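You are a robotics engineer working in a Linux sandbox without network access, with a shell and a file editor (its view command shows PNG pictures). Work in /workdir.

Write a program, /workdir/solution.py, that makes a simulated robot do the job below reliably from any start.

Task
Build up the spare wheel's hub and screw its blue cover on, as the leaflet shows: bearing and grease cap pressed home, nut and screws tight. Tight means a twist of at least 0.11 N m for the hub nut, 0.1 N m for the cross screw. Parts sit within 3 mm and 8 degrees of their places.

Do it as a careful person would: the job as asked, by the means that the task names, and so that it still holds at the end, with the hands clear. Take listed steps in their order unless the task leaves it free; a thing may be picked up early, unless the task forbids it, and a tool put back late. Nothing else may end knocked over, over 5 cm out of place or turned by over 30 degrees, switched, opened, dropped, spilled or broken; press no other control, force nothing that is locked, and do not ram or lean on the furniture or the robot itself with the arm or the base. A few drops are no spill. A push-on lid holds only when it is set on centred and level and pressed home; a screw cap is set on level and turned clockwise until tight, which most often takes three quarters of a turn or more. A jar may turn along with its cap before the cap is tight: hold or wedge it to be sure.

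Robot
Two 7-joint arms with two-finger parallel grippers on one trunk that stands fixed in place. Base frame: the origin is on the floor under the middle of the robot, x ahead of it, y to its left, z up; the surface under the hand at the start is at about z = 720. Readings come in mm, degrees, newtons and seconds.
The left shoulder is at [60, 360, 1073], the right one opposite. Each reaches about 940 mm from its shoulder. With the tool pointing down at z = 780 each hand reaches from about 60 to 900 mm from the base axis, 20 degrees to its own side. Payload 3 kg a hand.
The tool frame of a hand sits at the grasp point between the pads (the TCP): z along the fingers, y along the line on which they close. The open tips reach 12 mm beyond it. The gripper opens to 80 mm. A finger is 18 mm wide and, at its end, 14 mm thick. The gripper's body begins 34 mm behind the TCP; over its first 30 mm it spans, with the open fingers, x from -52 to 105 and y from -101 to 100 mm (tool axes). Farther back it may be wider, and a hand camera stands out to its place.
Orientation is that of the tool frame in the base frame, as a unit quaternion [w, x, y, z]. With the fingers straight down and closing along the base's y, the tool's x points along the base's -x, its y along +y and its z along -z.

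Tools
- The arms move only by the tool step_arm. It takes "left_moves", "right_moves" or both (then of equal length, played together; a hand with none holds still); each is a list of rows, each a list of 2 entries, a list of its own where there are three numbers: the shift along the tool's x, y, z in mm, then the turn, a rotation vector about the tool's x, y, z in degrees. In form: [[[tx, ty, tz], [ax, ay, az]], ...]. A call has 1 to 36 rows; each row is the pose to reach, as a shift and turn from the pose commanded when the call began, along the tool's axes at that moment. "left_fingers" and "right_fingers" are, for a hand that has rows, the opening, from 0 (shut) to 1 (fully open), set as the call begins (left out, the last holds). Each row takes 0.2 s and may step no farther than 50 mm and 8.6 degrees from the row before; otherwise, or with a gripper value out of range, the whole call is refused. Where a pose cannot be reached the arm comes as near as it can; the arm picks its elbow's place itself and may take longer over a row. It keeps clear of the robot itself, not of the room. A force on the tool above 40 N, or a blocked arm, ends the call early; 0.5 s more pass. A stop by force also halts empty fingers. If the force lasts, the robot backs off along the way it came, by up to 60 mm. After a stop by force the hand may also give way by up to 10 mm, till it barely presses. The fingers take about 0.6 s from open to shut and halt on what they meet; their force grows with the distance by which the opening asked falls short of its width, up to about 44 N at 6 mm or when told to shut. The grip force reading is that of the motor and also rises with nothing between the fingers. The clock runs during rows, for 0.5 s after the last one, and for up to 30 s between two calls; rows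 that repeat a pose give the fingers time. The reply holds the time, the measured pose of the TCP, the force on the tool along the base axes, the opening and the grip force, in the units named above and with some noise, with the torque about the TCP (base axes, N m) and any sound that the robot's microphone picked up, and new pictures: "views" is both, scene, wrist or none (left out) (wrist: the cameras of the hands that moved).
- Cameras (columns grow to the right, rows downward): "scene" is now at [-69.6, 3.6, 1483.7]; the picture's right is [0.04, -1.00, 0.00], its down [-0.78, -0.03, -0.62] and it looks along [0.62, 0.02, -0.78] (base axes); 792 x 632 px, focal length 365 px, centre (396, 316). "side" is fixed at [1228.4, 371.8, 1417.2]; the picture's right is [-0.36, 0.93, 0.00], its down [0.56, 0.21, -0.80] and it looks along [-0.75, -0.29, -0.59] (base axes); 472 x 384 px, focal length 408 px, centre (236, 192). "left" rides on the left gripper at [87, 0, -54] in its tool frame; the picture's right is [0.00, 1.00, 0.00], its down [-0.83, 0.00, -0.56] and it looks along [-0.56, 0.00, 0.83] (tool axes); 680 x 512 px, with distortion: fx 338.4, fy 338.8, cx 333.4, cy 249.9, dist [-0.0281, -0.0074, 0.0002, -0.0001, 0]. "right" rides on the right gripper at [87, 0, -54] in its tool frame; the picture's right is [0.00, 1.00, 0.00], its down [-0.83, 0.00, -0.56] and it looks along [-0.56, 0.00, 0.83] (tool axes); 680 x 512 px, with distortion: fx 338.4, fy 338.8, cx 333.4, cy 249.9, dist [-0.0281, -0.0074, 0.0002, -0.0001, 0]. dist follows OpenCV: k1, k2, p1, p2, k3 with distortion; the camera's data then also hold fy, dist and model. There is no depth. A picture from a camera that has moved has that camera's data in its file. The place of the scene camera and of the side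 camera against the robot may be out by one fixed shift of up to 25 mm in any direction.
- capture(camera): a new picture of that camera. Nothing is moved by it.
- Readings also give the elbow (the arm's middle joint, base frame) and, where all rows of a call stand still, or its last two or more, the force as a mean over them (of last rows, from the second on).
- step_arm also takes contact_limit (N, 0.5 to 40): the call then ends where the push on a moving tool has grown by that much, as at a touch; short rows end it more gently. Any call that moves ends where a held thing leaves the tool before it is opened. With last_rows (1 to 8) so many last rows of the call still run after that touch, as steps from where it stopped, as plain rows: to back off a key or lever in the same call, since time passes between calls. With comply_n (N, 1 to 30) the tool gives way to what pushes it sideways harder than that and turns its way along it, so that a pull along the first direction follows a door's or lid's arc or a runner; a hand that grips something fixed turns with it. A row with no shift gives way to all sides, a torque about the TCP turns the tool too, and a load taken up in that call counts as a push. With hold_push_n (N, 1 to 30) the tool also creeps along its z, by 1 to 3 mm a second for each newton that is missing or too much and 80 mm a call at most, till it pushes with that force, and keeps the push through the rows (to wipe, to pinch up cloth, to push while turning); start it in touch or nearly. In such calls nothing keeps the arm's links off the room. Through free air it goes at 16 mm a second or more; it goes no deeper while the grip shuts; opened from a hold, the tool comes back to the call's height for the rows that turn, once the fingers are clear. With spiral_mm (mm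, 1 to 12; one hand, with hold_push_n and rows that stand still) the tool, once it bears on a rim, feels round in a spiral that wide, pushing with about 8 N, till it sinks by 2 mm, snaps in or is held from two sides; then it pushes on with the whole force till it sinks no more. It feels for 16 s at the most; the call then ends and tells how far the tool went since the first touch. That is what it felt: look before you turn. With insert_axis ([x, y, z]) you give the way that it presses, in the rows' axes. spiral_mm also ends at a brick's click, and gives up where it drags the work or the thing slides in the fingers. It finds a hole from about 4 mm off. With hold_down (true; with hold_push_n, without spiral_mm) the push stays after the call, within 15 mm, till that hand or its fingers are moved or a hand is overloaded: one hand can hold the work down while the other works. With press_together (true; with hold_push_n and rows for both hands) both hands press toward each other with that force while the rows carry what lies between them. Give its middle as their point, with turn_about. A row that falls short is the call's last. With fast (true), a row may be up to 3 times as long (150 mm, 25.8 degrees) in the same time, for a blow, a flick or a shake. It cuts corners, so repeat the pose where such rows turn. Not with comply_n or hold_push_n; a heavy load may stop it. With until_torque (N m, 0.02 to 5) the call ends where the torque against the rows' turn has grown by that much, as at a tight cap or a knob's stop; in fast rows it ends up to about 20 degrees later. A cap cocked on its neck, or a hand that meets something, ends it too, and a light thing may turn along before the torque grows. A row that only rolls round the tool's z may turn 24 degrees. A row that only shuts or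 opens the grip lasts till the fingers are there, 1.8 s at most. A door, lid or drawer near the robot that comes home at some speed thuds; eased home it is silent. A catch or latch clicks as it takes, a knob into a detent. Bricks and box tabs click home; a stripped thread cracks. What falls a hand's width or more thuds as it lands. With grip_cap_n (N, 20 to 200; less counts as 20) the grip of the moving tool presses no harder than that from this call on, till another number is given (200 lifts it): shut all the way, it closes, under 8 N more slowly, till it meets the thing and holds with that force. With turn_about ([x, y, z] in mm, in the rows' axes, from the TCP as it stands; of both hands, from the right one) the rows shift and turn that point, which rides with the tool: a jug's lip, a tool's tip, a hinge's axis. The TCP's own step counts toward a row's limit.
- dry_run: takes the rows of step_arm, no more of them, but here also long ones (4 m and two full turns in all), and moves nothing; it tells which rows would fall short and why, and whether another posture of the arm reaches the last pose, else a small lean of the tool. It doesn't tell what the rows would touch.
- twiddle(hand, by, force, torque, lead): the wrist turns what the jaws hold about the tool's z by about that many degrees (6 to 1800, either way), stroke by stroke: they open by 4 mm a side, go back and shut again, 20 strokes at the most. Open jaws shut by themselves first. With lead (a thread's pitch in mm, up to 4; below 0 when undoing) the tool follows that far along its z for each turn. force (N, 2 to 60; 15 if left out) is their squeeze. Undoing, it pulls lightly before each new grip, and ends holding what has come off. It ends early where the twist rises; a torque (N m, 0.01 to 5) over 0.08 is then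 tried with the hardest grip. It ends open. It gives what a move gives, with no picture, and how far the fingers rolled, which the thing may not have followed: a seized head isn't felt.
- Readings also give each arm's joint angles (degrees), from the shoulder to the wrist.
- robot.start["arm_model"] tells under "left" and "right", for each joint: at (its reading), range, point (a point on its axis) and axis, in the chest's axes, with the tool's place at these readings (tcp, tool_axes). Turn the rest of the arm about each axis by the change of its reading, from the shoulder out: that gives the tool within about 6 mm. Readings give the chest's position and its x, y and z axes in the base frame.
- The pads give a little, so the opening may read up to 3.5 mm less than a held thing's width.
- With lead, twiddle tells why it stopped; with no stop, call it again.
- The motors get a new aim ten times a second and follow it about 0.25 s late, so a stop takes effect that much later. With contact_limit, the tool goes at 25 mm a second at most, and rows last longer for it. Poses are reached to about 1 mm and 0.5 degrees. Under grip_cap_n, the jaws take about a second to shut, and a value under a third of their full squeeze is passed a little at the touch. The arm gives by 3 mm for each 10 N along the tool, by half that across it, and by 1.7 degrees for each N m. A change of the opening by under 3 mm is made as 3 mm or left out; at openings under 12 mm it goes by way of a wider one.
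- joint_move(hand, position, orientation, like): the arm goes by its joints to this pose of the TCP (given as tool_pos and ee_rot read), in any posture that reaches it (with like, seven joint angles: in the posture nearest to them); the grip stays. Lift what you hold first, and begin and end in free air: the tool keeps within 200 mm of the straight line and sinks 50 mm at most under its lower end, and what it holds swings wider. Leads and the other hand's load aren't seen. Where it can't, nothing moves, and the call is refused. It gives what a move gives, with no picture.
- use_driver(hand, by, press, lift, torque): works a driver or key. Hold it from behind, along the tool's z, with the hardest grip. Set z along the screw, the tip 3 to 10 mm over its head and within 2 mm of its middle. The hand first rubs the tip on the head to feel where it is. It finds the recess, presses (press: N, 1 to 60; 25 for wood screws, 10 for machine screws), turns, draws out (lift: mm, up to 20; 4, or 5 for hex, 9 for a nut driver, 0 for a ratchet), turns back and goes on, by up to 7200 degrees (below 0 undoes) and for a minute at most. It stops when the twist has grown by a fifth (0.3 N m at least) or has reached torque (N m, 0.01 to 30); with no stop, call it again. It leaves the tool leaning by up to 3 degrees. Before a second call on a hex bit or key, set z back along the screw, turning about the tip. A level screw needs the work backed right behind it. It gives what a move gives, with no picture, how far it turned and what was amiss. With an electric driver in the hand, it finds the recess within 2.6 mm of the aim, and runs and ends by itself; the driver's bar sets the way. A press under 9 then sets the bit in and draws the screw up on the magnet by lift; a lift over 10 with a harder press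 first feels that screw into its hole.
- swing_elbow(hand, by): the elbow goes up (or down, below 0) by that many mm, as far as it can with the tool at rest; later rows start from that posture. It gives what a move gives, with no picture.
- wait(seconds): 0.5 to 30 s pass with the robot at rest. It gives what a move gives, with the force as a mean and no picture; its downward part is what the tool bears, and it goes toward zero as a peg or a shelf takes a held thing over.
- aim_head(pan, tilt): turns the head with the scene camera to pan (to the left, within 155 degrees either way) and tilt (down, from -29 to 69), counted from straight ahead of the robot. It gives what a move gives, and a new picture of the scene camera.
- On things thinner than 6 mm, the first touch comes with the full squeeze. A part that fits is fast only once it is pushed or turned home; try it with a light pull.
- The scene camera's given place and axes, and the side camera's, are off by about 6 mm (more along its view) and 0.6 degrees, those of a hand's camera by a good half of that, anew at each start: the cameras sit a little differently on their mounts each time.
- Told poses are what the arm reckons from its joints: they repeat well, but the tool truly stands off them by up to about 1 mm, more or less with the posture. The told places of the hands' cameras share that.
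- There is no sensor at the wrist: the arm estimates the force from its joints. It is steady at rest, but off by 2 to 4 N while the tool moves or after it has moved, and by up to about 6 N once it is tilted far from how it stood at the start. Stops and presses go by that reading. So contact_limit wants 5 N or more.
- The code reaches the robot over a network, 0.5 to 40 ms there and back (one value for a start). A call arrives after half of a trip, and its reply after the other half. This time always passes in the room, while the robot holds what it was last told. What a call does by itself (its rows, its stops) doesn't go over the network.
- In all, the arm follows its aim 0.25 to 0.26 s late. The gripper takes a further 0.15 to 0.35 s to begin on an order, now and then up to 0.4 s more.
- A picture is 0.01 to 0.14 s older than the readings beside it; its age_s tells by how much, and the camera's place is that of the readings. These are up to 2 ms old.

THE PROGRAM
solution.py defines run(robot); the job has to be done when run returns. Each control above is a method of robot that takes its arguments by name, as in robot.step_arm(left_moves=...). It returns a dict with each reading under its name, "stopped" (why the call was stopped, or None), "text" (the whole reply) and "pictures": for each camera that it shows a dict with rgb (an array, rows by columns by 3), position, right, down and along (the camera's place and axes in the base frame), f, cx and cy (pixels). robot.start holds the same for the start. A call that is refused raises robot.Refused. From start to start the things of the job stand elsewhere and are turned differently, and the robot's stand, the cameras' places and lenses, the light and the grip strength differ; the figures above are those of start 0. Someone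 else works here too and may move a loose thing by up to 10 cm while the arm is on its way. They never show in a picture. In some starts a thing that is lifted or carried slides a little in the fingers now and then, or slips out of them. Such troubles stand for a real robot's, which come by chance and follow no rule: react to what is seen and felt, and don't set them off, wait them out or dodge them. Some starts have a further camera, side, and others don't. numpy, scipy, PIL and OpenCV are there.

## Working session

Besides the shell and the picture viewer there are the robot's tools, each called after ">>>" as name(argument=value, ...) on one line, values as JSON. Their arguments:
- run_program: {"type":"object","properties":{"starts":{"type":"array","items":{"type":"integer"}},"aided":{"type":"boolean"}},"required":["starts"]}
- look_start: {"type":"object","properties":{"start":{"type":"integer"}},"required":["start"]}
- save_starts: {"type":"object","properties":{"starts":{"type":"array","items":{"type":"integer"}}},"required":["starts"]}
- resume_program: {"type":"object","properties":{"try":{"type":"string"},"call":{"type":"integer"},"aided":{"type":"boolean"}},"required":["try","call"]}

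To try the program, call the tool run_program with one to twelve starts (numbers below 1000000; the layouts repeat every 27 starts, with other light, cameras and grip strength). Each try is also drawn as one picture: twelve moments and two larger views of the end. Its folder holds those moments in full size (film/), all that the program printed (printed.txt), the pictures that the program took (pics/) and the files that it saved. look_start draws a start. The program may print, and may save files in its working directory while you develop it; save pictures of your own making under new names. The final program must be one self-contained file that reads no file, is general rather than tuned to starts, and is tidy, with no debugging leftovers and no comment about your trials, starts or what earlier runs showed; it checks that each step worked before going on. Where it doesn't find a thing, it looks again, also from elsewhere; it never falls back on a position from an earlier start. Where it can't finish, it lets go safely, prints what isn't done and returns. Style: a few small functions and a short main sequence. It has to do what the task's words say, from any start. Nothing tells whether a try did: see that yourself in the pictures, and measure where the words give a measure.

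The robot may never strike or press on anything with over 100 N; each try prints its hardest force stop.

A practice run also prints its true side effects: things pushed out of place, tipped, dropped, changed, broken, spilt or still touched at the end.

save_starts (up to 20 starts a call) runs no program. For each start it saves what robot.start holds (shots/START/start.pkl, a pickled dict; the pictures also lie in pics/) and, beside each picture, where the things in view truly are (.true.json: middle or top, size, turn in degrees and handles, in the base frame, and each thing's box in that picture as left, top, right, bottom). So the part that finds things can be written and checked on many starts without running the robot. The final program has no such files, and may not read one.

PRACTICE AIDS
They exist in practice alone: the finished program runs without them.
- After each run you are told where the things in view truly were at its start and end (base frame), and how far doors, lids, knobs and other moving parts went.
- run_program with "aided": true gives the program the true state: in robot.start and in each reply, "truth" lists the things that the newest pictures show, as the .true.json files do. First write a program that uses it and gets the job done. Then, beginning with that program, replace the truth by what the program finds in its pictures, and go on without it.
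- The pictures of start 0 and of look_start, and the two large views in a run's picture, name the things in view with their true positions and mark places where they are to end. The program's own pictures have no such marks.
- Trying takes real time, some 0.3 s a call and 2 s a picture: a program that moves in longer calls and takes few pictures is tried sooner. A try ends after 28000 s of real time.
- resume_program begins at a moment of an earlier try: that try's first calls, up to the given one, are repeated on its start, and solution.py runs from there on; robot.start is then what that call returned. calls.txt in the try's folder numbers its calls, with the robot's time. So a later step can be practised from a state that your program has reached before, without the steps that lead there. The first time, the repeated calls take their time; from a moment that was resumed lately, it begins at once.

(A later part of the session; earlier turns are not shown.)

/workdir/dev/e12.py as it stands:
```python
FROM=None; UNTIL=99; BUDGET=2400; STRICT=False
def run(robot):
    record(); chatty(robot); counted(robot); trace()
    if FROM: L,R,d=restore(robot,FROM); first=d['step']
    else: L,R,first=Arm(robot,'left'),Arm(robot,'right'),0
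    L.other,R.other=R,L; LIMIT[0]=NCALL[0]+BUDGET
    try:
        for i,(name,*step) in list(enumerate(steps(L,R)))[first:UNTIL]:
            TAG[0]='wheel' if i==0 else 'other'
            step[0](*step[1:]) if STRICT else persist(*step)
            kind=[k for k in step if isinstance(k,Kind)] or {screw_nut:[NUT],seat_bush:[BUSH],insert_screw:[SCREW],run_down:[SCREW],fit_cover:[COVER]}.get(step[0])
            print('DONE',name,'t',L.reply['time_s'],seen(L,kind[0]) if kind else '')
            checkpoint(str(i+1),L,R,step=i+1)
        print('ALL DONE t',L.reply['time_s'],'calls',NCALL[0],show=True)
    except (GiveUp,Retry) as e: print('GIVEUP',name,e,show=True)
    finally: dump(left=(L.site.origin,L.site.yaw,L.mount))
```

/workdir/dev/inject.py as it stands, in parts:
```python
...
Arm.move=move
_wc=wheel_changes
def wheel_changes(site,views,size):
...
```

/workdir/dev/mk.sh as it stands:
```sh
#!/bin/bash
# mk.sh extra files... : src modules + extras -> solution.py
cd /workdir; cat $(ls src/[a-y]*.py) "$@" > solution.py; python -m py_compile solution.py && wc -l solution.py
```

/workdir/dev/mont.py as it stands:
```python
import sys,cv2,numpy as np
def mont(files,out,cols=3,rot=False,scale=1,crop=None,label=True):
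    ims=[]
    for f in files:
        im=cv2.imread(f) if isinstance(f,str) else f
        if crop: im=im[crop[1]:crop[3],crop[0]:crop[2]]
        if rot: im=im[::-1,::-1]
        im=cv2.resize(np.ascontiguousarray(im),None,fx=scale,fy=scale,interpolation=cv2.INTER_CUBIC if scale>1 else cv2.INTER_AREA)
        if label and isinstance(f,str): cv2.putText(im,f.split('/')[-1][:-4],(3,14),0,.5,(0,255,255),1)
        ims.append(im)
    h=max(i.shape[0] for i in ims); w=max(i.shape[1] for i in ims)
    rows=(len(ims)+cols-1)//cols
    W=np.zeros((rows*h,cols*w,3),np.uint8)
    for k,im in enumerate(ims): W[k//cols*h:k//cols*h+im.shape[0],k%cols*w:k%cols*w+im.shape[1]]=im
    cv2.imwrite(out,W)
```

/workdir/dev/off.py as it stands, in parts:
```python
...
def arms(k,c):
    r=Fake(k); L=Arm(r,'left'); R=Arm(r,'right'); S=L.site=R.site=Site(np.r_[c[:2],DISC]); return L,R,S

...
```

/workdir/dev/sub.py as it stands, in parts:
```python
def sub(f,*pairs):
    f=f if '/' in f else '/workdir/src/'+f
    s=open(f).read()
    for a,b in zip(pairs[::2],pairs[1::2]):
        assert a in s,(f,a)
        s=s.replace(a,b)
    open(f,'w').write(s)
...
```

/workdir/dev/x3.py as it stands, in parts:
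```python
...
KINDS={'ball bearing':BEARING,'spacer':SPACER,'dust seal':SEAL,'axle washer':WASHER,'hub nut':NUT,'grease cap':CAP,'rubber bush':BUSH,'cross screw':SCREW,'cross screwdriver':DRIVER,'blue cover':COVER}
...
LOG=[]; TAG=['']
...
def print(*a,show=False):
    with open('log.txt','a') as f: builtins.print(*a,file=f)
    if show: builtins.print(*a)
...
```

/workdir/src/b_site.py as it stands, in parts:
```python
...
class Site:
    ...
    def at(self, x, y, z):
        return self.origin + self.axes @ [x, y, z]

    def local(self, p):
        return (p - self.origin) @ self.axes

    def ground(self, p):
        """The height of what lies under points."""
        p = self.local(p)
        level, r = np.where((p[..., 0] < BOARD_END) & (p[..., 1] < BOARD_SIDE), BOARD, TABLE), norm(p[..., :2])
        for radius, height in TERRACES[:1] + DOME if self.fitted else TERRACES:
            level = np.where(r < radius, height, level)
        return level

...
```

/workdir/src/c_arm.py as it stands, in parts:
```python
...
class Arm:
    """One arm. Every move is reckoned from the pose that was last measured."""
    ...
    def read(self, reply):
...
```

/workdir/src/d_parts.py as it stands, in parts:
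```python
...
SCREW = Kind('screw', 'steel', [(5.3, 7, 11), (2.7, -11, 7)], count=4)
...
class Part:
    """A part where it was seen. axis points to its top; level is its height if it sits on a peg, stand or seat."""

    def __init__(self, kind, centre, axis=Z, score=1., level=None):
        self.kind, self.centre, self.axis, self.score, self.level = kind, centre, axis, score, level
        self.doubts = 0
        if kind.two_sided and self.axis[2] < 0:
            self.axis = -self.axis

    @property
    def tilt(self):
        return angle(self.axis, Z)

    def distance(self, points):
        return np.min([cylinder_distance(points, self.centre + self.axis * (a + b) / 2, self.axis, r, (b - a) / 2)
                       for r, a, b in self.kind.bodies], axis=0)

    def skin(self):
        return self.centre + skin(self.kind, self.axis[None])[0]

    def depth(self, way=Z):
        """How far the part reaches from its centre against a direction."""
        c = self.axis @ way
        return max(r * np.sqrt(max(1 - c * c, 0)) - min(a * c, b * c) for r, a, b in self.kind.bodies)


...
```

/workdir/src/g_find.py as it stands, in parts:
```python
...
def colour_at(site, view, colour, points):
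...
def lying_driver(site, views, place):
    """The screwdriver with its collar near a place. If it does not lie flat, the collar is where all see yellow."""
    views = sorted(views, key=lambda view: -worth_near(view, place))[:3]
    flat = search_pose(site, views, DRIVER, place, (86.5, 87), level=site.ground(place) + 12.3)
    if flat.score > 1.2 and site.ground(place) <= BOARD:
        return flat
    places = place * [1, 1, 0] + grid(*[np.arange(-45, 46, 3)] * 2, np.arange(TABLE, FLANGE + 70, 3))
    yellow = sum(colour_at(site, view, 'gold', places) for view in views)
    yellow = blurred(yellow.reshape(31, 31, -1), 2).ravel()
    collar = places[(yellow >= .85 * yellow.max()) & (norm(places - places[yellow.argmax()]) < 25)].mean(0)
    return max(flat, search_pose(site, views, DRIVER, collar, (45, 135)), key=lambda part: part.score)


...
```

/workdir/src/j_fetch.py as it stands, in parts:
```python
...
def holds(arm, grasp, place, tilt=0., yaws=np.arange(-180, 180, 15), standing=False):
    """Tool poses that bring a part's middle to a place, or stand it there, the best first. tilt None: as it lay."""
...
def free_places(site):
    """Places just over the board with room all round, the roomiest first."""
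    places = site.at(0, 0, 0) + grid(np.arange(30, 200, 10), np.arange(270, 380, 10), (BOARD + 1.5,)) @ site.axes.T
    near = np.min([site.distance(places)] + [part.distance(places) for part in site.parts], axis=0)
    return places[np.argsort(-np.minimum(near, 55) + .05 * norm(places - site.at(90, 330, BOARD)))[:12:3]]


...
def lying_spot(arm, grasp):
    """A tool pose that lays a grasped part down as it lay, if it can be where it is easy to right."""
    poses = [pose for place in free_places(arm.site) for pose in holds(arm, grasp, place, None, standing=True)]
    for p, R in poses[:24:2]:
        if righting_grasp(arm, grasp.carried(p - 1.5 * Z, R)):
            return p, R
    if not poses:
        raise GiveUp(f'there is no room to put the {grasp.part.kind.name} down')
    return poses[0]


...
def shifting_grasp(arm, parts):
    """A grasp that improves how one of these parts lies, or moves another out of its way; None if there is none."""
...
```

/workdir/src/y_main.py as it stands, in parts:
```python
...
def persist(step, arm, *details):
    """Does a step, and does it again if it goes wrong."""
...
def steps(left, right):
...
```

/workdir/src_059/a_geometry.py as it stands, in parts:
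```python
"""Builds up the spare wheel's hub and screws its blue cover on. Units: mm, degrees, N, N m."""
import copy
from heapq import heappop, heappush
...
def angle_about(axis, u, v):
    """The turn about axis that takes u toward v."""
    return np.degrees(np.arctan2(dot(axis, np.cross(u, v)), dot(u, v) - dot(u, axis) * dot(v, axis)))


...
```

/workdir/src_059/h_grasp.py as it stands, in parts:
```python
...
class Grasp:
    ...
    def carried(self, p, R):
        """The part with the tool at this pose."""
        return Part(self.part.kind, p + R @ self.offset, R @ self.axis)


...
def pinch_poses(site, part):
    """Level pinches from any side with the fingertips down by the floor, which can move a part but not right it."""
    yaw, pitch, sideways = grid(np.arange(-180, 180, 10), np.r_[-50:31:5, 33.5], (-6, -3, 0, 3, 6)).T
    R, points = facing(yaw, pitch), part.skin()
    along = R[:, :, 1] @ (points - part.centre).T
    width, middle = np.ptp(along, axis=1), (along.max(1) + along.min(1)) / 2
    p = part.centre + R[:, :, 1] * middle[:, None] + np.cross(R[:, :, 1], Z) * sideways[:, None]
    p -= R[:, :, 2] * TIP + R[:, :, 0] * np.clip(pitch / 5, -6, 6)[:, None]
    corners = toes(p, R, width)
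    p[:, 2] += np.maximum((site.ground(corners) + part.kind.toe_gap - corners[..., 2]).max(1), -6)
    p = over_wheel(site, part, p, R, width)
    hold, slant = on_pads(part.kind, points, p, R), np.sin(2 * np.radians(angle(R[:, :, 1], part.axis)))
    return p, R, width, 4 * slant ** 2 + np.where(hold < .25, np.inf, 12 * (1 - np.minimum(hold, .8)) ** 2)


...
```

```bash
cd /workdir; cat dev/sub.py; cat dev/tr.sh dev/lg.sh dev/inj.sh; cat dev/q3.py; ls runs | tail -5; du -sh runs; df -h /workdir | tail -1
python - <<'E'
s=open('dev/inject.py').read()
i=s.index('_wc=wheel_changes')
s=s[:i]+'''_fp=fallen_part
def fallen_part(site,views,kind):
    f=_fp(site,views,kind); T=[t for l in LOG[-3:] for t in l['truth'] or [] if KINDS.get(t['name']) is kind and t['centre'][2]>775]
    print('  fallen',f and (site.local(f.centre).round().tolist(),round(f.tilt),round(f.score,2)),'truth',sorted({(*site.local(np.array(t['centre'])).round().astype(int).tolist(),t['tilt']) for t in T})); return f
'''
open('dev/inject.py','w').write(s)
E
cat > src/z_run.py <<'E'


def stand_down(arm):
    """Puts down what the hand holds and draws it back, as far as that can be done."""
    for action in (recover, lay_driver_back, park):
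        with suppress(GiveUp, Retry):
            action(arm)


def run(robot):
    left, right = Arm(robot, 'left'), Arm(robot, 'right')
    left.other, right.other = right, left
    to_do = steps(left, right)
    try:
        while to_do:
            persist(*to_do[0][1:])
            to_do.pop(0)
        print('The hub is built up and the cover is screwed on.')
    except GiveUp as reason:
        print(f'Stopped because {reason}. Not done:', ', '.join(name for name, *_ in to_do))
        for arm in (left, right):
            if arm.site:
                stand_down(arm)
E
sed -i 's/^import copy$/import copy\nfrom contextlib import suppress/' src/a_geometry.py
dev/mk.sh dev/x3.py dev/e12.py
```

```text
def sub(f,*pairs):
    f=f if '/' in f else '/workdir/src/'+f
    s=open(f).read()
    for a,b in zip(pairs[::2],pairs[1::2]):
        assert a in s,(f,a)
        s=s.replace(a,b)
    open(f,'w').write(s)
def cut(f,a,b,new):
    "replace from a up to (not including) b; b None = to the end"
    f=f if '/' in f else '/workdir/src/'+f
    s=open(f).read(); i=s.index(a); j=len(s) if b is None else s.index(b,i+1)
    open(f,'w').write(s[:i]+new+s[j:])
#!/bin/bash
# tr.sh run starts... : troubles only
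r=$1; shift
for k in "$@"; do echo "== $k"; grep -E "trying again|GIVEUP|^DONE|ALL DONE" runs/${r}_start$k/log.txt | sed -E 's/: trying again//; s/^DONE (.*) t ([0-9]+).*/[\1 \2]/; s/(press|put|seat|tighten|measure|fit) (the )?//; s/ (on|in) ([0-9]+)\]/ \2]/' | uniq -c | sed -E 's/^ +1 //; s/^ +//' | tr '\n' ';' | sed -E 's/(\[[^]]*\];)+(\[[^]]*\];)/\2/g'; echo; done
#!/bin/bash
# lg.sh run width starts... : the logs without the routine lines
r=$1; w=$2; shift; shift
for k in "$@"; do echo "== $k"; grep -v -E "^CHECK|leaflet|survey|DONE wheel" runs/${r}_start$k/log.txt | sed -E 's/ F \[[^]]*\] M \[[^]]*\]//; s/ +/ /g' | cut -c1-$w | uniq -c | sed -E 's/^ +1 //; s/^ +//'; done
#!/bin/bash
# inj.sh run starts : what followed each drop
r=$1; shift
for k in "$@"; do echo "== $k"; grep -E "INJECT|changes|look_for|trying|GIVEUP|^DONE|ALL DONE|RAKE|set down|survey|cover \[" runs/${r}_start$k/log.txt | grep -v "slipped out" | sed -E 's/: trying again//; s/^DONE (.*) t ([0-9]+).*/[\1 \2]\n/; s/^  survey.*/survey/; s/  look_for \[[^]]*\] \[[^]]*\]/ L/; s/\.0//g; s/  set down .* (True|False).*/ put-\1/; s/array//g; s/ err \[[^]]*\]//g; s/ +/ /g' | tr -d "'" | awk '{if($0=="")print ""; else printf "%s;",substr($0,1,130)}' | cut -c1-${W:-700}; done
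exec(open('/workdir/dev/off.py').read())
for k in sys.argv[2:]:
    d=pickle.load(open(f'/workdir/runs/{sys.argv[1]}_start{k}/data.pkl','rb')); last={}
    out=[]
    for l in d['log']:
        for t in l['truth'] or []:
            if t['name'] in ('blue cover','spare wheel'):
                v=(*np.round(t['centre'],1).tolist(),t['tilt'],t['yaw'])
                if last.get(t['name'])!=v and t['centre'][1]>-100: out.append('%d%s%s'%(l['n'],t['name'][0],v)); 
                last[t['name']]=v
    print(k,' '.join(out).replace(', ',',')[:1100])
060_start12
060_start15
060_start22
060_start25
060_start26
4.8G	runs
/dev/vda        252G  6.7G   75G   9% /
2247 solution.py
```

>>> run_program(starts=[1,3,5], aided=true)

```text
start 1: the program ran to its end; ended at 2235 s after 1439 calls; force stops 5, the hardest at 40 N; side effects: none; picture: runs/061_start1/film.png
truly, at the start (base frame, mm): spacer middle [622.0, 405.0, 737.0], turned -90.0 degrees; dust seal middle [646.0, 473.0, 735.0], turned -31.0 degrees; axle washer middle [562.0, 345.0, 743.0], turned -90.0 degrees; rubber bush middle [491.0, 503.0, 737.0], turned 35.0 degrees; rubber bush middle [379.0, 534.0, 725.0], turned -73.0 degrees; rubber bush middle [522.0, 307.0, 737.0], turned -91.0 degrees; rubber bush middle [719.0, 329.0, 725.0], turned 108.0 degrees; blue cover middle [452.0, -300.0, 772.0], turned -90.0 degrees; ball bearing middle [623.0, 317.0, 737.0], turned 79.0 degrees; hub nut middle [562.0, 405.0, 737.0], turned -90.0 degrees; grease cap middle [397.0, 433.0, 751.0], turned 9.0 degrees; cross screw middle [523.0, 473.0, 736.0], turned -157.0 degrees; cross screw middle [568.0, 537.0, 731.0], turned 61.0 degrees; cross screw middle [432.0, 386.0, 743.0], turned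 -90.0 degrees; cross screw middle [432.0, 339.0, 743.0], turned -90.0 degrees; spare wheel middle [437.0, 65.0, 779.0], turned -90.0 degrees
truly, at the end (base frame, mm): spacer middle [437.0, 64.0, 798.0], turned -90.0 degrees; dust seal middle [436.0, 64.0, 797.0], turned -63.0 degrees; axle washer middle [437.0, 64.0, 805.0], turned -86.0 degrees; rubber bush middle [510.0, -9.0, 816.0], turned 65.0 degrees; rubber bush middle [363.0, -9.0, 816.0], turned 3.0 degrees; rubber bush middle [510.0, 138.0, 816.0], turned -90.0 degrees; rubber bush middle [363.0, 138.0, 816.0], turned -178.0 degrees; blue cover middle [438.0, 65.0, 836.0], turned -90.0 degrees; ball bearing middle [437.0, 65.0, 788.0], turned 86.0 degrees; hub nut middle [437.0, 65.0, 811.0], turned 0.0 degrees; grease cap middle [437.0, 65.0, 803.0], turned 5.0 degrees; cross screw middle [510.0, 138.0, 816.0], turned -53.0 degrees; cross screw middle [363.0, -9.0, 816.0], turned -9.0 degrees; cross screw middle [510.0, -9.0, 816.0], turned 77.0 degrees; cross screwdriver middle [342.0, 387.0, 747.0], turned 90.0 degrees; old engine middle [586.0, -756.0, 852.0], turned -90.0 degrees
solution.py:1013: RuntimeWarning: Mean of empty slice.
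  collar = places[(yellow >= .85 * yellow.max()) & (norm(places - places[yellow.argmax()]) < 25)].mean(0)
  ret = um.true_divide(
solution.py:607: RuntimeWarning: invalid value encountered in divide
  u = (q[..., 0] + 1j * q[..., 1]) / np.maximum(q[..., 2], 1)
ALL DONE t 2234.6 calls 1438

start 3: the program ran to its end; ended at 1864 s after 1142 calls; force stops 1, the hardest at 40 N; side effects: none; picture: runs/061_start3/film.png
truly, at the start (base frame, mm): spacer middle [774.0, 422.0, 725.0], turned 54.0 degrees; dust seal middle [497.0, 580.0, 732.0], turned 32.0 degrees; axle washer middle [612.0, 395.0, 743.0], turned -90.0 degrees; rubber bush middle [677.0, 568.0, 737.0], turned -50.0 degrees; rubber bush middle [619.0, 498.0, 737.0], turned 73.0 degrees; rubber bush middle [771.0, 363.0, 725.0], turned -87.0 degrees; rubber bush middle [611.0, 438.0, 737.0], turned 46.0 degrees; blue cover middle [502.0, -250.0, 772.0], turned -90.0 degrees; ball bearing middle [685.0, 414.0, 737.0], turned -36.0 degrees; hub nut middle [734.0, 414.0, 725.0], turned -15.0 degrees; grease cap middle [593.0, 565.0, 751.0], turned 16.0 degrees; cross screw middle [401.0, 566.0, 736.0], turned 104.0 degrees; cross screw middle [433.0, 472.0, 736.0], turned 74.0 degrees; cross screw middle [482.0, 436.0, 743.0], turned -90.0 degrees; cross screw middle [482.0, 389.0, 743.0], turned -90.0 degrees; spare wheel middle [487.0, 115.0, 779.0], turned -90.0 degrees
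truly, at the end (base frame, mm): spacer middle [487.0, 116.0, 798.0], turned 51.0 degrees; dust seal middle [487.0, 116.0, 797.0], turned 26.0 degrees; axle washer middle [487.0, 115.0, 805.0], turned -91.0 degrees; rubber bush middle [560.0, 189.0, 816.0], turned -90.0 degrees; rubber bush middle [560.0, 42.0, 816.0], turned 90.0 degrees; rubber bush middle [412.0, 42.0, 816.0], turned 119.0 degrees; rubber bush middle [413.0, 189.0, 816.0], turned 30.0 degrees; blue cover middle [488.0, 116.0, 836.0], turned -90.0 degrees; ball bearing middle [486.0, 115.0, 788.0], turned -39.0 degrees; hub nut middle [486.0, 115.0, 811.0], turned 13.0 degrees; grease cap middle [486.0, 115.0, 803.0], turned 102.0 degrees; cross screw middle [560.0, 42.0, 816.0], turned -26.0 degrees; cross screwdriver middle [388.0, 438.0, 745.0], turned 94.0 degrees; old engine middle [635.0, -706.0, 852.0], turned -90.0 degrees
ALL DONE t 1864.4 calls 1142

start 5: the program ran to its end; ended at 1957 s after 1216 calls; force stops 0; side effects: none; picture: runs/061_start5/film.png
truly, at the start (base frame, mm): spacer middle [775.0, 474.0, 730.0], turned 160.0 degrees; dust seal middle [734.0, 575.0, 735.0], turned -87.0 degrees; axle washer middle [662.0, 445.0, 743.0], turned -90.0 degrees; rubber bush middle [691.0, 534.0, 737.0], turned -141.0 degrees; rubber bush middle [708.0, 617.0, 737.0], turned -10.0 degrees; rubber bush middle [708.0, 489.0, 737.0], turned 7.0 degrees; rubber bush middle [703.0, 429.0, 737.0], turned 104.0 degrees; blue cover middle [552.0, -200.0, 772.0], turned -90.0 degrees; ball bearing middle [743.0, 415.0, 737.0], turned -84.0 degrees; hub nut middle [631.0, 492.0, 737.0], turned 81.0 degrees; grease cap middle [531.0, 621.0, 751.0], turned -23.0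 degrees; cross screw middle [772.0, 554.0, 731.0], turned 29.0 degrees; cross screw middle [483.0, 512.0, 736.0], turned 74.0 degrees; cross screw middle [532.0, 486.0, 743.0], turned -90.0 degrees; cross screw middle [532.0, 439.0, 743.0], turned -90.0 degrees; spare wheel middle [537.0, 165.0, 779.0], turned -90.0 degrees
truly, at the end (base frame, mm): spacer middle [537.0, 164.0, 798.0], turned 54.0 degrees; dust seal middle [537.0, 164.0, 797.0], turned -96.0 degrees; axle washer middle [537.0, 165.0, 805.0], turned -86.0 degrees; rubber bush middle [463.0, 239.0, 816.0], turned -65.0 degrees; rubber bush middle [463.0, 92.0, 816.0], turned 125.0 degrees; rubber bush middle [610.0, 92.0, 816.0], turned 60.0 degrees; rubber bush middle [611.0, 238.0, 816.0], turned 50.0 degrees; blue cover middle [538.0, 164.0, 837.0], turned -90.0 degrees; ball bearing middle [537.0, 165.0, 788.0], turned -79.0 degrees; hub nut middle [537.0, 165.0, 811.0], turned -134.0 degrees; grease cap middle [537.0, 165.0, 803.0], turned -45.0 degrees; cross screw middle [463.0, 91.0, 816.0], turned -47.0 degrees; cross screw middle [611.0, 238.0, 816.0], turned 135.0 degrees; cross screw middle [610.0, 91.0, 816.0], turned 90.0 degrees; cross screwdriver middle [436.0, 482.0, 747.0], turned 87.0 degrees; old engine middle [685.0, -656.0, 852.0], turned -90.0 degrees
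ALL DONE t 1957.3 calls 1212
```

```bash
cd /workdir; dev/tr.sh 061 1 3 5; grep -h STOP runs/061_start*/log.txt | cut -c1-260; ls src
```

```text
== 1
[bush 3 484];the rubber bush lies elsewhere;[screw 2 852];the screw lies elsewhere;[screw 3 982];the screw lies elsewhere;the fingers missed the screw;2 the screw lies elsewhere;the screw could not be brought upright;the fingers missed the screw;[draw the hand back 2233];ALL DONE t 2234.6 calls 1438;
== 3
[wheel 23];2 a part slipped out;[bush 3 748];the left arm found no way;[draw the hand back 1863];ALL DONE t 1864.4 calls 1142;
== 5
[dust seal 232];a part slipped out;2 the washer lies elsewhere;a part slipped out;[draw the hand back 1956];ALL DONE t 1957.3 calls 1212;
STOP call 765 stopped in row 1 (left hand): the force on the tool passed its limit at 40 N (th left [517.8, 396.6, 749.2] [1.0, -0.3, -0.2] [-4.5, 26.9, 0.0, 141.8, 0.8, 11.8, 64.7] persist>insert_screw>fetch>take>grip>hold>rows
STOP call 803 stopped in row 6 (left hand): the force on the tool passed its limit at 40 N (th left [517.1, 397.0, 750.2] [0.4, 0.5, -1.1] [-4.4, 26.7, -0.1, 142.2, 1.3, 11.1, 69.2] fetch>set_down>lower>sink>feel>move>rows
STOP call 905 stopped in row 6 (left hand): the force on the tool passed its limit at 40 N (th left [519.5, 394.5, 749.6] [0.8, 0.4, -1.9] [-3.8, 27.0, -0.3, 141.8, 1.1, 11.2, -20.5] fetch>set_down>lower>sink>feel>move>rows
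STOP call 1016 stopped in row 1 (left hand): the force on the tool passed its limit at 40 N (th left [513.7, 396.2, 749.8] [1.2, 0.0, -0.6] [-5.5, 26.5, 0.6, 142.8, -1.9, 10.9, -22.9] persist>insert_screw>fetch>take>grip>hold>rows
STOP call 1215 stopped in row 13 (left hand): the force on the tool passed its limit at 40 N (t left [363.8, 137.6, 836.5] [0.6, -0.3, 0.0] [21.2, 2.4, 14.5, 160.3, -2.1, 17.5, 49.5] <module>>run>persist>run_down>take_anew>spin>rows
STOP call 1383 the twist has grown left [509.7, -8.5, 1001.3] [1.1, 1.2, -2.0] [24.1, 9.5, 15.9, 118.1, -4.0, 51.2, 22.6] _run_module_as_main>_run_code><module>>run>persist>tighten
STOP call 1394 the twist has grown left [366.7, 138.3, 1000.3] [0.6, 1.0, -1.3] [2.9, -29.6, 33.7, 155.4, 21.6, 50.3, -5.8] _run_module_as_main>_run_code><module>>run>persist>tighten
STOP call 1406 the twist has grown left [511.2, 140.0, 999.8] [0.2, 1.0, -2.5] [17.0, -3.6, 8.4, 134.6, 3.6, 46.8, -38.1] _run_module_as_main>_run_code><module>>run>persist>tighten
STOP call 1418 the twist has grown left [364.5, -8.4, 999.5] [0.9, 1.9, -1.5] [83.3, -8.2, -33.3, 138.1, -2.8, 48.1, -60.2] _run_module_as_main>_run_code><module>>run>persist>tighten
STOP call 61 stopped in row 4 (left hand): the held thing left the tool; the commanded pose i left [684.3, 414.4, 789.8] [-0.4, 0.7, -0.2] [-6.1, 37.9, 1.1, 108.6, -0.9, 33.8, -64.3] press_on>slide_on>onto_axle>fetch>take>move>rows
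STOP call 84 stopped (left hand): the held thing left the tool; the commanded pose is now the left [634.6, 398.9, 845.0] [-4.0, 0.4, 5.1] [-3.3, 24.9, -0.5, 122.1, 0.1, 31.9, -4.3] onto_axle>lower>hover>go>travel><genexpr>>by_joints
STOP call 750 stopped in row 3 (left hand): the force on the tool passed its limit at 40 N (th left [560.6, 190.8, 839.7] [-4.9, 0.3, 0.3] [14.7, 19.5, 3.7, 131.7, -1.2, 28.9, -86.0] <module>>run>persist>insert_screw>sink>hold>rows
STOP call 1088 the twist has grown left [560.4, 42.4, 999.5] [0.6, -0.8, -0.1] [23.0, 11.5, 9.7, 115.1, -1.4, 52.6, -34.9] _run_module_as_main>_run_code><module>>run>persist>tighten
STOP call 1100 the twist has grown left [414.2, 189.8, 1000.4] [-0.6, -0.1, 2.5] [42.5, -22.8, -17.0, 153.0, -9.1, 48.3, 33.5] _run_module_as_main>_run_code><module>>run>persist>tighten
STOP call 1112 the twist has grown left [558.8, 188.1, 999.5] [-1.4, 2.5, 5.0] [-13.1, 2.4, 32.3, 126.9, -1.6, 52.4, -159.0] _run_module_as_main>_run_code><module>>run>persist>tighten
STOP call 1124 the twist has grown left [411.6, 40.9, 999.8] [-1.2, 1.0, 2.2] [43.9, -6.4, -1.8, 137.0, 0.3, 50.8, -139.4] _run_module_as_main>_run_code><module>>run>persist>tighten
STOP call 175 stopped in row 3 (left hand): the held thing left the tool; the commanded pose i left [661.3, 445.5, 795.0] [-0.4, -0.1, -0.3] [-10.5, 34.7, 2.3, 113.6, -2.7, 31.7, -156.3] persist>slide_on>onto_axle>fetch>take>move>rows
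STOP call 301 stopped in row 4 (left hand): the held thing left the tool; the commanded pose i left [661.9, 445.1, 795.8] [-1.3, 0.3, 0.0] [-8.3, 34.7, 0.2, 113.5, -0.8, 31.9, -87.2] persist>slide_on>onto_axle>fetch>take>move>rows
STOP call 1158 the twist has grown left [610.4, 91.7, 1003.4] [-1.2, -0.8, 2.3] [9.1, 15.1, 17.8, 110.0, -4.4, 55.1, -68.1] _run_module_as_main>_run_code><module>>run>persist>tighten
STOP call 1170 the twist has grown left [463.2, 242.2, 1003.2] [-1.2, -0.1, -0.2] [34.4, -18.5, -18.2, 148.8, -7.7, 47.3, 50.6] _run_module_as_main>_run_code><module>>run>persist>tighten
STOP call 1182 the twist has grown left [608.6, 238.5, 1002.7] [0.0, -0.4, 2.3] [8.8, 7.0, 3.6, 120.1, 0.0, 53.5, -139.9] _run_module_as_main>_run_code><module>>run>persist>tighten
STOP call 1194 the twist has grown left [464.8, 92.3, 1002.5] [-0.3, -1.8, 1.4] [37.7, -5.1, -4.6, 135.0, 1.1, 51.2, -124.8] _run_module_as_main>_run_code><module>>run>persist>tighten
a_geometry.py
b_site.py
c_arm.py
d_parts.py
e_view.py
f_wheel.py
g_find.py
h_grasp.py
i_stock.py
j_fetch.py
k_hub.py
l_cover.py
m_screws.py
n_driver.py
o_rake.py
y_main.py
z_run.py
```

```bash
cd /workdir; ls -la --time-style=full-iso runs/061_start*/log.txt runs/061_start*/film.png | cut -c30-; dev/lg.sh 061 200 1 | sed -n '/DONE put screw 3/,/DONE put screw 4/p'; dev/lg.sh 061 200 1 | grep -n -B3 -A3 "driver" | head -60
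```

```text
252 1970-01-01 00:00:00.000000000 +0000 runs/061_start1/film.png
351 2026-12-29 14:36:47.599221477 +0000 runs/061_start1/log.txt
564 1970-01-01 00:00:00.000000000 +0000 runs/061_start3/film.png
483 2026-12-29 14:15:17.485944291 +0000 runs/061_start3/log.txt
283 1970-01-01 00:00:00.000000000 +0000 runs/061_start5/film.png
947 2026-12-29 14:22:48.116987253 +0000 runs/061_start5/log.txt
DONE put screw 3 in t 982.5 []
look_for ['screw'] [285. 441. 731.] ['screw(282,437|25|0.83)']
again t 999.1 False screw(285,441|179|0.97) 1.15 0.00 [-4.2 -0.8]
the screw lies elsewhere: trying again
again t 1009.3 True screw(282,438|25|0.83) 0.85 0.00 [-1.3 0.8]
grip screw sq 1 pitch 13 w 10.6 t 1017.5 [715.9 502. 746.1] op 3.6 | 
the fingers missed the screw: trying again
look_for ['screw'] [282. 438. 731.] ['screw(351,463|179|0.73)']
look_for ['screw'] [352. 463. 731.] ['screw(286,442|25|0.77)']
again t 1046.9 False screw(351,463|179|0.73) 0.18 0.00 [-4.3 -0.6]
the screw lies elsewhere: trying again
look_for ['screw'] [287. 443. 731.] ['screw(283,438|179|0.87)']
again t 1068.6 False screw(286,442|25|0.77) 0.59 0.00 [-4.8 -3.4]
the screw lies elsewhere: trying again
again t 1078.8 True screw(283,438|179|0.87) 1.28 0.00 [-0.2 -0.2]
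grip screw sq 0 pitch 20 w 10.5 t 1088.1 [719.8 500.1 738.8] op 3.6 | 
set down screw False [ 84. 329. 752.]
look_for ['screw'] [ 80. 330. 743.] ['screw(80,329|179|1.02) err [ 0.1 -0.6 0. ]/180']
again t 1120.1 True screw(79,329|179|1.02) err [ 0. -0.4 0. ]/180 1.15 1.03 [-0.2 0.7]
grip screw sq 0 pitch 0 w 10.5 t 1128.3 [514.1 395.4 749.7] op 3.6 | 
set down screw False [ 77. 331. 751.]
look_for ['screw'] [ 80. 330. 743.] ['screw(79,328|179|1.03) err [-0.3 -0.3 0. ]/180']
again t 1151.7 True screw(79,328|179|1.03) err [-0.1 -0.3 0. ]/180 1.20 1.08 [0.4 0.1]
STOP call 765 stopped in row 1 (left hand): the force on the tool passed its limit at 40 N (th left [517.8, 396.6, 749.2] [1.0, -0.3, -0.2] [-4.5, 26.9, 0.0, 141.8, 0.8, 11.8, 64.7] persist>insert_scr
grip screw sq 0 pitch 0 w 10.5 t 1159.3 [517.8 396.6 749.2] op 9.6 | stopped in row 1 (left hand): the force on the tool passed its limit at 40 N (the readings
set down screw False [ 81. 333. 751.]
look_for ['screw'] [ 80. 330. 743.] ['screw(79,328|179|1.02) err [-0.1 -0.5 0. ]/180']
again t 1183.2 True screw(79,328|179|1.02) err [-0. -0.3 0. ]/180 1.21 1.09 [0.3 0.5]
grip screw sq 0 pitch 0 w 10.5 t 1192.9 [517.9 396. 749.8] op 3.9 | 
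set down screw False [ 81. 332. 751.]
STOP call 803 stopped in row 6 (left hand): the force on the tool passed its limit at 40 N (th left [517.1, 397.0, 750.2] [0.4, 0.5, -1.1] [-4.4, 26.7, -0.1, 142.2, 1.3, 11.1, 69.2] fetch>set_down>low
look_for ['screw'] [ 80. 330. 743.] ['screw(79,329|179|1.05) err [ 0.2 -0.7 0. ]/180']
again t 1215.7 True screw(79,329|179|1.05) err [ 0.2 -0.5 0. ]/180 1.16 1.04 [-0. 0.7]
grip screw sq 0 pitch 0 w 10.5 t 1226.9 [512.7 395.6 749.5] op 3.9 | 
set down screw False [ 76. 331. 751.]
look_for ['screw'] [ 80. 330. 743.] ['screw(80,328|179|1.04) err [-0.4 -0.4 0. ]/180']
again t 1251.4 True screw(80,328|179|1.04) err [-0.2 -0.5 0. ]/180 1.22 1.10 [ 0.6 -0.2]
grip screw sq 0 pitch 0 w 10.5 t 1257.8 [519. 396.2 749.7] op 3.6 | 
set down screw False [ 81. 333. 751.]
look_for ['screw'] [ 80. 330. 743.] ['screw(80,330|179|1.02) err [-0.3 -0.1 0. ]/180']
again t 1279.3 True screw(80,330|179|1.02) err [-0.4 0.1 0. ]/180 1.18 1.06 [-0.2 0.4]
grip screw sq 0 pitch 0 w 10.5 t 1287.8 [515.1 396. 749.7] op 3.9 | 
set down screw False [ 77. 331. 751.]
look_for ['screw'] [ 80. 330. 743.] ['screw(80,327|179|1.03) err [ 0.3 -0.4 0. ]/180']
again t 1309.7 True screw(80,328|179|1.03) err [ 0.3 -0.1 0. ]/180 1.15 1.03 [0. 0.8]
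grip screw sq 0 pitch 0 w 10.3 t 1315.1 [520.2 392.5 749.5] op 3.9 | 
set down screw False [ 83. 329. 751.]
STOP call 905 stopped in row 6 (left hand): the force on the tool passed its limit at 40 N (th left [519.5, 394.5, 749.6] [0.8, 0.4, -1.9] [-3.8, 27.0, -0.3, 141.8, 1.1, 11.2, -20.5] fetch>set_down>lo
look_for ['screw'] [ 80. 330. 743.] ['screw(78,329|179|1.01) err [-0. -0.9 0. ]/180']
the screw could not be brought upright: trying again
again t 1338.6 True screw(78,329|179|1.01) err [ 0. -0.4 0. ]/180 1.17 1.05 [0.1 1.3]
grip screw sq 0 pitch 0 w 10.5 t 1349.2 [512.8 395.4 748.3] op 9.3 | 
set down screw False [ 77. 331. 750.]
look_for ['screw'] [ 80. 330. 742.] ['screw(79,328|179|1.01) err [-0.3 -0.3 0. ]/180']
again t 1373.1 True screw(79,329|179|1.01) err [-0.2 -0.1 0. ]/180 1.23 1.11 [0.2 0.3]
grip screw sq 0 pitch 0 w 10.5 t 1385.2 [518.4 396.8 749.8] op 3.6 | 
set down screw False [ 81. 333. 751.]
look_for ['screw'] [ 80. 330. 743.] ['screw(79,329|179|1.04) err [-0.4 -0.3 0. ]/180']
again t 1407.3 True screw(79,330|179|1.04) err [-0.5 -0.1 0. ]/180 1.17 1.05 [-0.3 0.5]
grip screw sq 0 pitch 0 w 10.5 t 1418.4 [514.1 396.1 749.5] op 3.9 | 
set down screw False [ 78. 331. 751.]
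look_for ['screw'] [ 80. 330. 743.] ['screw(78,330|179|1.02) err [-0.8 -0.2 0. ]/180']
again t 1440.8 True screw(78,330|179|1.02) err [-0.7 0.1 0. ]/180 1.16 1.04 [0. 0.6]
STOP call 1016 stopped in row 1 (left hand): the force on the tool passed its limit at 40 N (th left [513.7, 396.2, 749.8] [1.2, 0.0, -0.6] [-5.5, 26.5, 0.6, 142.8, -1.9, 10.9, -22.9] persist>insert_s
grip screw sq 0 pitch 0 w 10.5 t 1449.5 [513.7 396.2 749.8] op 3.6 | stopped in row 1 (left hand): the force on the tool passed its limit at 40 N (the readings
set down screw False [ 78. 331. 751.]
look_for ['screw'] [ 80. 330. 743.] ['screw(79,328|179|1.01) err [-0.2 -0.4 0. ]/180']
again t 1472.3 True screw(79,329|179|1.01) err [-0.1 -0.2 0. ]/180 1.22 1.10 [0.3 0.5]
grip screw sq 0 pitch 0 w 10.5 t 1480.8 [518.1 396.6 749.8] op 3.6 | 
set down screw False [ 81. 333. 751.]
look_for ['screw'] [ 80. 330. 743.] ['screw(79,329|179|1.02) err [-0.1 0.2 0. ]/180']
again t 1502.3 True screw(79,329|179|1.02) err [-0.1 -0.4 0. ]/180 1.17 1.05 [-0. 0.9]
grip screw sq 0 pitch 0 w 10.5 t 1509.8 [513.8 395.8 748.8] op 0.0 | 
the fingers missed the screw: trying again
look_for ['screw'] [ 80. 330. 743.] ['screw(124,305|80|1.20) err [-0.7 -0.1 0.6]/81']
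again t 1524.0 True screw(124,304|80|1.20) err [-0.8 -0.4 0.6]/81 0.87 0.00 [-0.2 -0.7]
grip screw sq 1 pitch 30 w 10.6 t 1532.4 [553.6 377.7 748.2] op 9.3 | 
set down screw True [ 2. 281. 758.]
again t 1556.2 True screw(-4,274|0|1.00) err [ 0.2 -0.8 0.1]/0 0.88 0.00 [0.1 1.2]
grip screw sq 1 pitch 0 w 10.6 t 1563.5 [432.1 341.5 759.4] op 9.6 | 
hole [-0.52 -2.17 0. ] 0.47058823529411764
drift 9.2 t 1577.4 [364.5 -8.3 847.1] op 9.6 | stopped in row 7 (left hand): the force on the tool changed by as much as was asked; the c
screw in 0.6 t 1582.4 [364.7 -7.1 838.5] op 9.6 | stopped in row 8 (left hand): the force on the tool changed by as much as was asked; the c
DONE put screw 4 in t 1585.0 [([72.8, 73.2, 821.9], 0, 12.0), ([-74.3, -73.7, 821.9], 0, -58.0), ([-74.2, 73.3, 821.9], 0, -70.0)]
49-grip rubber bush sq 1 pitch 19 w 16.0 t 472.4 [522.5 307.8 748. ] op 10.8 | 
50-DONE seat bush 3 t 484.4 [([73.7, -73.8, 815.9], 0, 67.0), ([72.8, 73.2, 815.9], 0, -91.0), ([-74.2, 74.3, 815.9], 0, -178.0)]
51-POSTURE [ -9. -1. 25. 145. -22. 58. -29.] [ 8. -0. -8. 0. -0. -0. 0.] None
52:again t 527.3 True screwdriver(-99,312|87|1.35) err [ 0.7 -12.7 -2.7]/0 0.55 0.00 [-0.7 0.3]
53:grip screwdriver sq 1 pitch 9 w 33.5 t 538.3 [338. 317.9 751.3] op 33.0 | 
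54-point down (np.float64(1.3215065457418107), np.float64(52.5))
55-swivel t 562.8 [572.8 239.6 954.1] op 31.5 | 
56-tip [ 3.02 -0.08 178.79] 0.27
57-tip touch t 572.4 [519.4 397.5 908. ] op 31.2 | stopped in row 18 (left hand): the force on the tool changed by as much as was asked; the 
58-tip [ 4.02 -0.28 176.28] 0.30
59:driver mid in tool [ 4.6 0. 73.8] model [ 1.7 -0.1 75.1] op 31.2 85 -134.0
60-RAKE [('screw', array([132., 473., 731.]), 180), ('rubber bush', array([-53., 469., 728.]), 90)]
61-tip [149.5 477.5 721.4] F [-1.2 -1.9 -0.1] None scre(155,466,31|180,54)
62-tip [240.5 477.1 721.7] F [-1.5 -0.3 -0.5] None scre(242,463,31|180,34)
--
73-look_for ['bush', 'screw'] [275. 466. 722.] ['bush(278,453|0|1.20) err [-0.1 0.9 0. ]/0', 'screw(285,441|179|0.97) err [0.5 1.3 0. ]/180']
74-RAKE []
75-swivel t 658.2 [339.8 318.4 753.3] op 31.5 | 
76:look_for ['screwdriver'] [-99. 313. 744.] ['screwdriver(-97,311|87|1.23) err [ -1.4 -13.2 -2.7]/22']
77-look_for ['bush'] [279. 453. 725.] ['bush(278,453|0|1.07) err [-0.3 1.5 0. ]/0']
78-again t 689.7 False bush(278,453|0|1.20) err [-0.1 0.9 0. ]/0 0.49 0.00 [-0.1 -0.4]
79-the rubber bush lies elsewhere: trying again
--
238-stroke 1946 t 1970.8 [363.8 -8.5 836.6] op 9.3 | 
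239-stroke 2170 t 1980.8 [364.2 -9.3 836.3] op 9.3 | 
240-DONE run screw 4 down t 1983.2 [([72.8, 73.2, 815.9], 0, -2.0), ([-74.3, -73.7, 815.9], 0, 66.0), ([-74.2, 73.3, 815.9], 0, 65.0)]
241:again t 1991.1 True screwdriver(-97,311|87|1.23) err [ -1.4 -12.7 -2.7]/22 0.48 0.00 [-0.1 1.1]
242:grip screwdriver sq 1 pitch 9 w 33.5 t 2000.2 [341.1 317. 751.4] op 31.5 | 
243-point down (np.float64(1.349388139688776), np.float64(52.5))
244-REFUSED it found no way there; nothing moved [677. 337. 961.] [ 38. 17. -33. 122. -42. 32. 94.]
245-swivel t 2024.5 [571.3 240.2 954.2] op 31.5 | 
246-tip [ 4.18 1.16 178.74] 0.26
247-tip touch t 2033.7 [521.6 397.2 909.1] op 31.2 | stopped in row 18 (left hand): the force on the tool changed by as much as was asked; the 
248-tip [ 4.38 1.36 177.4 ] 0.33
249:driver mid in tool [ 7. 0.8 74.3] model [ 1.8 0.6 76.2] op 31.2 85 -137.0
250-head [ 73.34 -73.52 827. ]
251-tip [ 4.18 1.36 177.4 ] 0.23
252-STOP call 1383 the twist has grown left [509.7, -8.5, 1001.3] [1.1, 1.2, -2.0] [24.1, 9.5, 15.9, 118.1, -4.0, 51.2, 22.6] _run_module_as_main>_run_code><module>>run>persist>tighten
--
272-[([72.8, 73.2, 815.9], 0, -53.0), ([-74.3, -73.7, 815.9], 0, -9.0), ([-74.2, 73.3, 815.9], 0, -18.0), ([72.7, -73.8, 815.9], 0, 77.0)]
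273-DONE tighten screw 4 t 2196.0 
274-swivel t 2211.9 [342.6 317.6 754. ] op 31.5 | 
275:look_for ['screwdriver'] [-97. 312. 744.] ['screwdriver(-96,309|86|1.25) err [ -1. -13. -2.7]/22']
276:DONE lay the screwdriver back t 2227.7 
277-DONE draw the hand back t 2233.8 
278-ALL DONE t 2234.6 calls 1438
```

```bash
cd /workdir; python - <<'E'
exec(open('/workdir/dev/sub.py').read())
sub('g_find.py',"yellow = sum(colour_at(site, view, 'gold', places) for view in views)","yellow = sum(colour_at(site, view, 'gold', places).clip(0) for view in views)")
sub('h_grasp.py',"corners[..., 2]).max(1), -6)","corners[..., 2]).max(1), -3 if part.on_its_head else -6)")
sub('d_parts.py',"""    def distance(self, points):
        return np.min([cyl""","""    @property
    def on_its_head(self):
        return self.tilt > 160

    def distance(self, points):
        return np.min([cyl""")
sub('j_fetch.py','''    """A tool pose that lays a grasped part down as it lay, if it can be where it is easy to right."""
    poses = [pose for place in free_places(arm.site) for pose in holds(arm, grasp, place, None, standing=True)]
''','''    """A tool pose that lays a grasped part down as it lay, if it can be where it is easy to right. A part that
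    stood on its head is leaned till it topples."""
    tilts = (125, 235, 135, 225, 140, 220, None) if grasp.part.on_its_head else (None,)
    poses = [pose for tilt in tilts for place in free_places(arm.site)
             for pose in holds(arm, grasp, place, tilt, standing=True)]
''')
E
cat dev/off.py; sed -n 1,30p dev/q19.py
```

```text
import pickle,time,glob,sys
for f in sorted(glob.glob('/workdir/src/[a-y]*.py')): exec(compile(open(f).read(),f,'exec'))
np.set_printoptions(suppress=True,precision=1,linewidth=200)
class Fake:
    def __init__(s,k): s.start=pickle.load(open(f'/workdir/shots/{k}/start.pkl','rb'))
def arms(k,c):
    r=Fake(k); L=Arm(r,'left'); R=Arm(r,'right'); S=L.site=R.site=Site(np.r_[c[:2],DISC]); return L,R,S

def load(path):
    d=pickle.load(open(path,'rb'))
    for l in d['log']: l['pic']['rgb']=cv2.imdecode(l['pic']['rgb'],1)
    return d
def views(d,tag,side='left',mount=None): return [View(l['pic'],l['mount'] if mount is None else mount,l['opening']) for l in d['log'] if l['tag']==tag and l['side']==side]
def truths(d):
    out=[]
    for l in d['log']:
        for t in l['truth'] or []:
            if not any(o['name']==t['name'] and norm(np.subtract(o['centre'],t['centre']))<6 for o in out): out.append(t)
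    return out
def draw(v,P,s=2,col=(0,255,0),im=None):
    if im is None: im=cv2.resize(v.picture['rgb'][:,:,::-1],None,fx=s,fy=s,interpolation=cv2.INTER_CUBIC)
    for p in (P if np.iscomplexobj(P) else v.project(P)).ravel(): cv2.circle(im,(int(round((p.real+.5)*s-.5)),int(round((p.imag+.5)*s-.5))),0 if s<4 else 1,col,-1)
    return im
sys.path.insert(0,'/workdir/dev')
from mont import mont
_x=open('/workdir/dev/x3.py').read(); exec(_x[_x.index('def rich'):_x.index('def checkpoint')]); exec(_x[_x.index('KINDS='):_x.index('def chatty')])
def from_ck(path):
    d=pickle.load(open('/workdir/runs/'+path,'rb')); r=Fake(int(path.split('start')[1].split('/')[0])%27); r.start.update(d['model']); A=[Arm(r,'left'),Arm(r,'right')]
    for a,s in zip(A,d['arms']): a.mount,a.site,a.held=s['mount'],rich(s['site']),rich(s['held'])
    return A
exec(open('/workdir/dev/q16.py').read().split('def one')[0]); R=pickle.load(open('/tmp/wheel_found.pkl','rb'))
def one(i):
    c=C[i]; S,kind,ctr,tilt=prep(c)
    if kind is SCREW: return None
    L=Arm(Fake(c['k']),'left'); L.site=S; p=Part(kind,R[i][8],R[i][9]); S.parts=[p]; t=time.time()
    g=righting_grasp(L,p); a=g or any_grasp(L,p)
    return R[i][1],S.local(p.centre).round().astype(int).tolist(),round(p.tilt),'right' if g else 'any' if a else 'NONE',round(time.time()-t,1)
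with Pool(2) as P: O=[o for o in P.map(one,range(len(C))) if o]
print(len(O),sum(o[3]=='right' for o in O),max(o[4] for o in O)); print([o[:4] for o in O if o[3]!='right'])
```

```bash
cd /workdir; export OMP_NUM_THREADS=1 OPENBLAS_NUM_THREADS=1; cat > dev/q21.py <<'E'
exec(open('/workdir/dev/off.py').read())
L,R,S=arms(1,(437,65))
for xy in ((80,330),(284,440),(150,440),(-50,420)):
    p=Part(SCREW,S.at(*xy,0),-Z); p.centre[2]=S.ground(p.centre)+11; S.parts=[p]; t=time.time()
    g=shifting_grasp(L,[p]); 
    if not g: print(xy,None); continue
    print(xy,g.square,S.local(g.p),angle_about(g.R[:,1],g.R[:,2],-Z),g.axis,time.time()-t)
    S.parts=[]; L.R=g.R
    q,Rr=lying_spot(L,g); c=g.carried(q,Rr); print('  ->',S.local(q),c.tilt,S.local(c.centre),angle_about(Rr[:,1],Rr[:,2],-Z),time.time()-t)
E
python dev/q21.py
```

```text
(80, 330) False [ 77.2 330.5 752.2] -9.999999999999998 [-0.2  0.   1. ] 1.4169349670410156
  -> [ 88.2 332.2 749.5] 134.9999999998854 [ 80. 330. 745.] 35.0 3.7710628509521484
(284, 440) None
(150, 440) False [149.9 439.7 752.6] 19.999999999999996 [0.3 0.  0.9] 1.0917177200317383
  -> [ 87.4 332.  750. ] 124.99999999991977 [ 80.  330.  744.2] -35.0 3.8871407508850098
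(-50, 420) False [-51.  422.6 752.4] 14.999999999999998 [0.3 0.  1. ] 1.29805326461792
  -> [ 89.  332.4 747.2] 124.99999999991974 [ 80.  330.  744.2] -40.000000000000036 3.6711230278015137
```

```bash
cd /workdir; dev/mk.sh dev/x3.py dev/e12.py
```

```text
2254 solution.py
```

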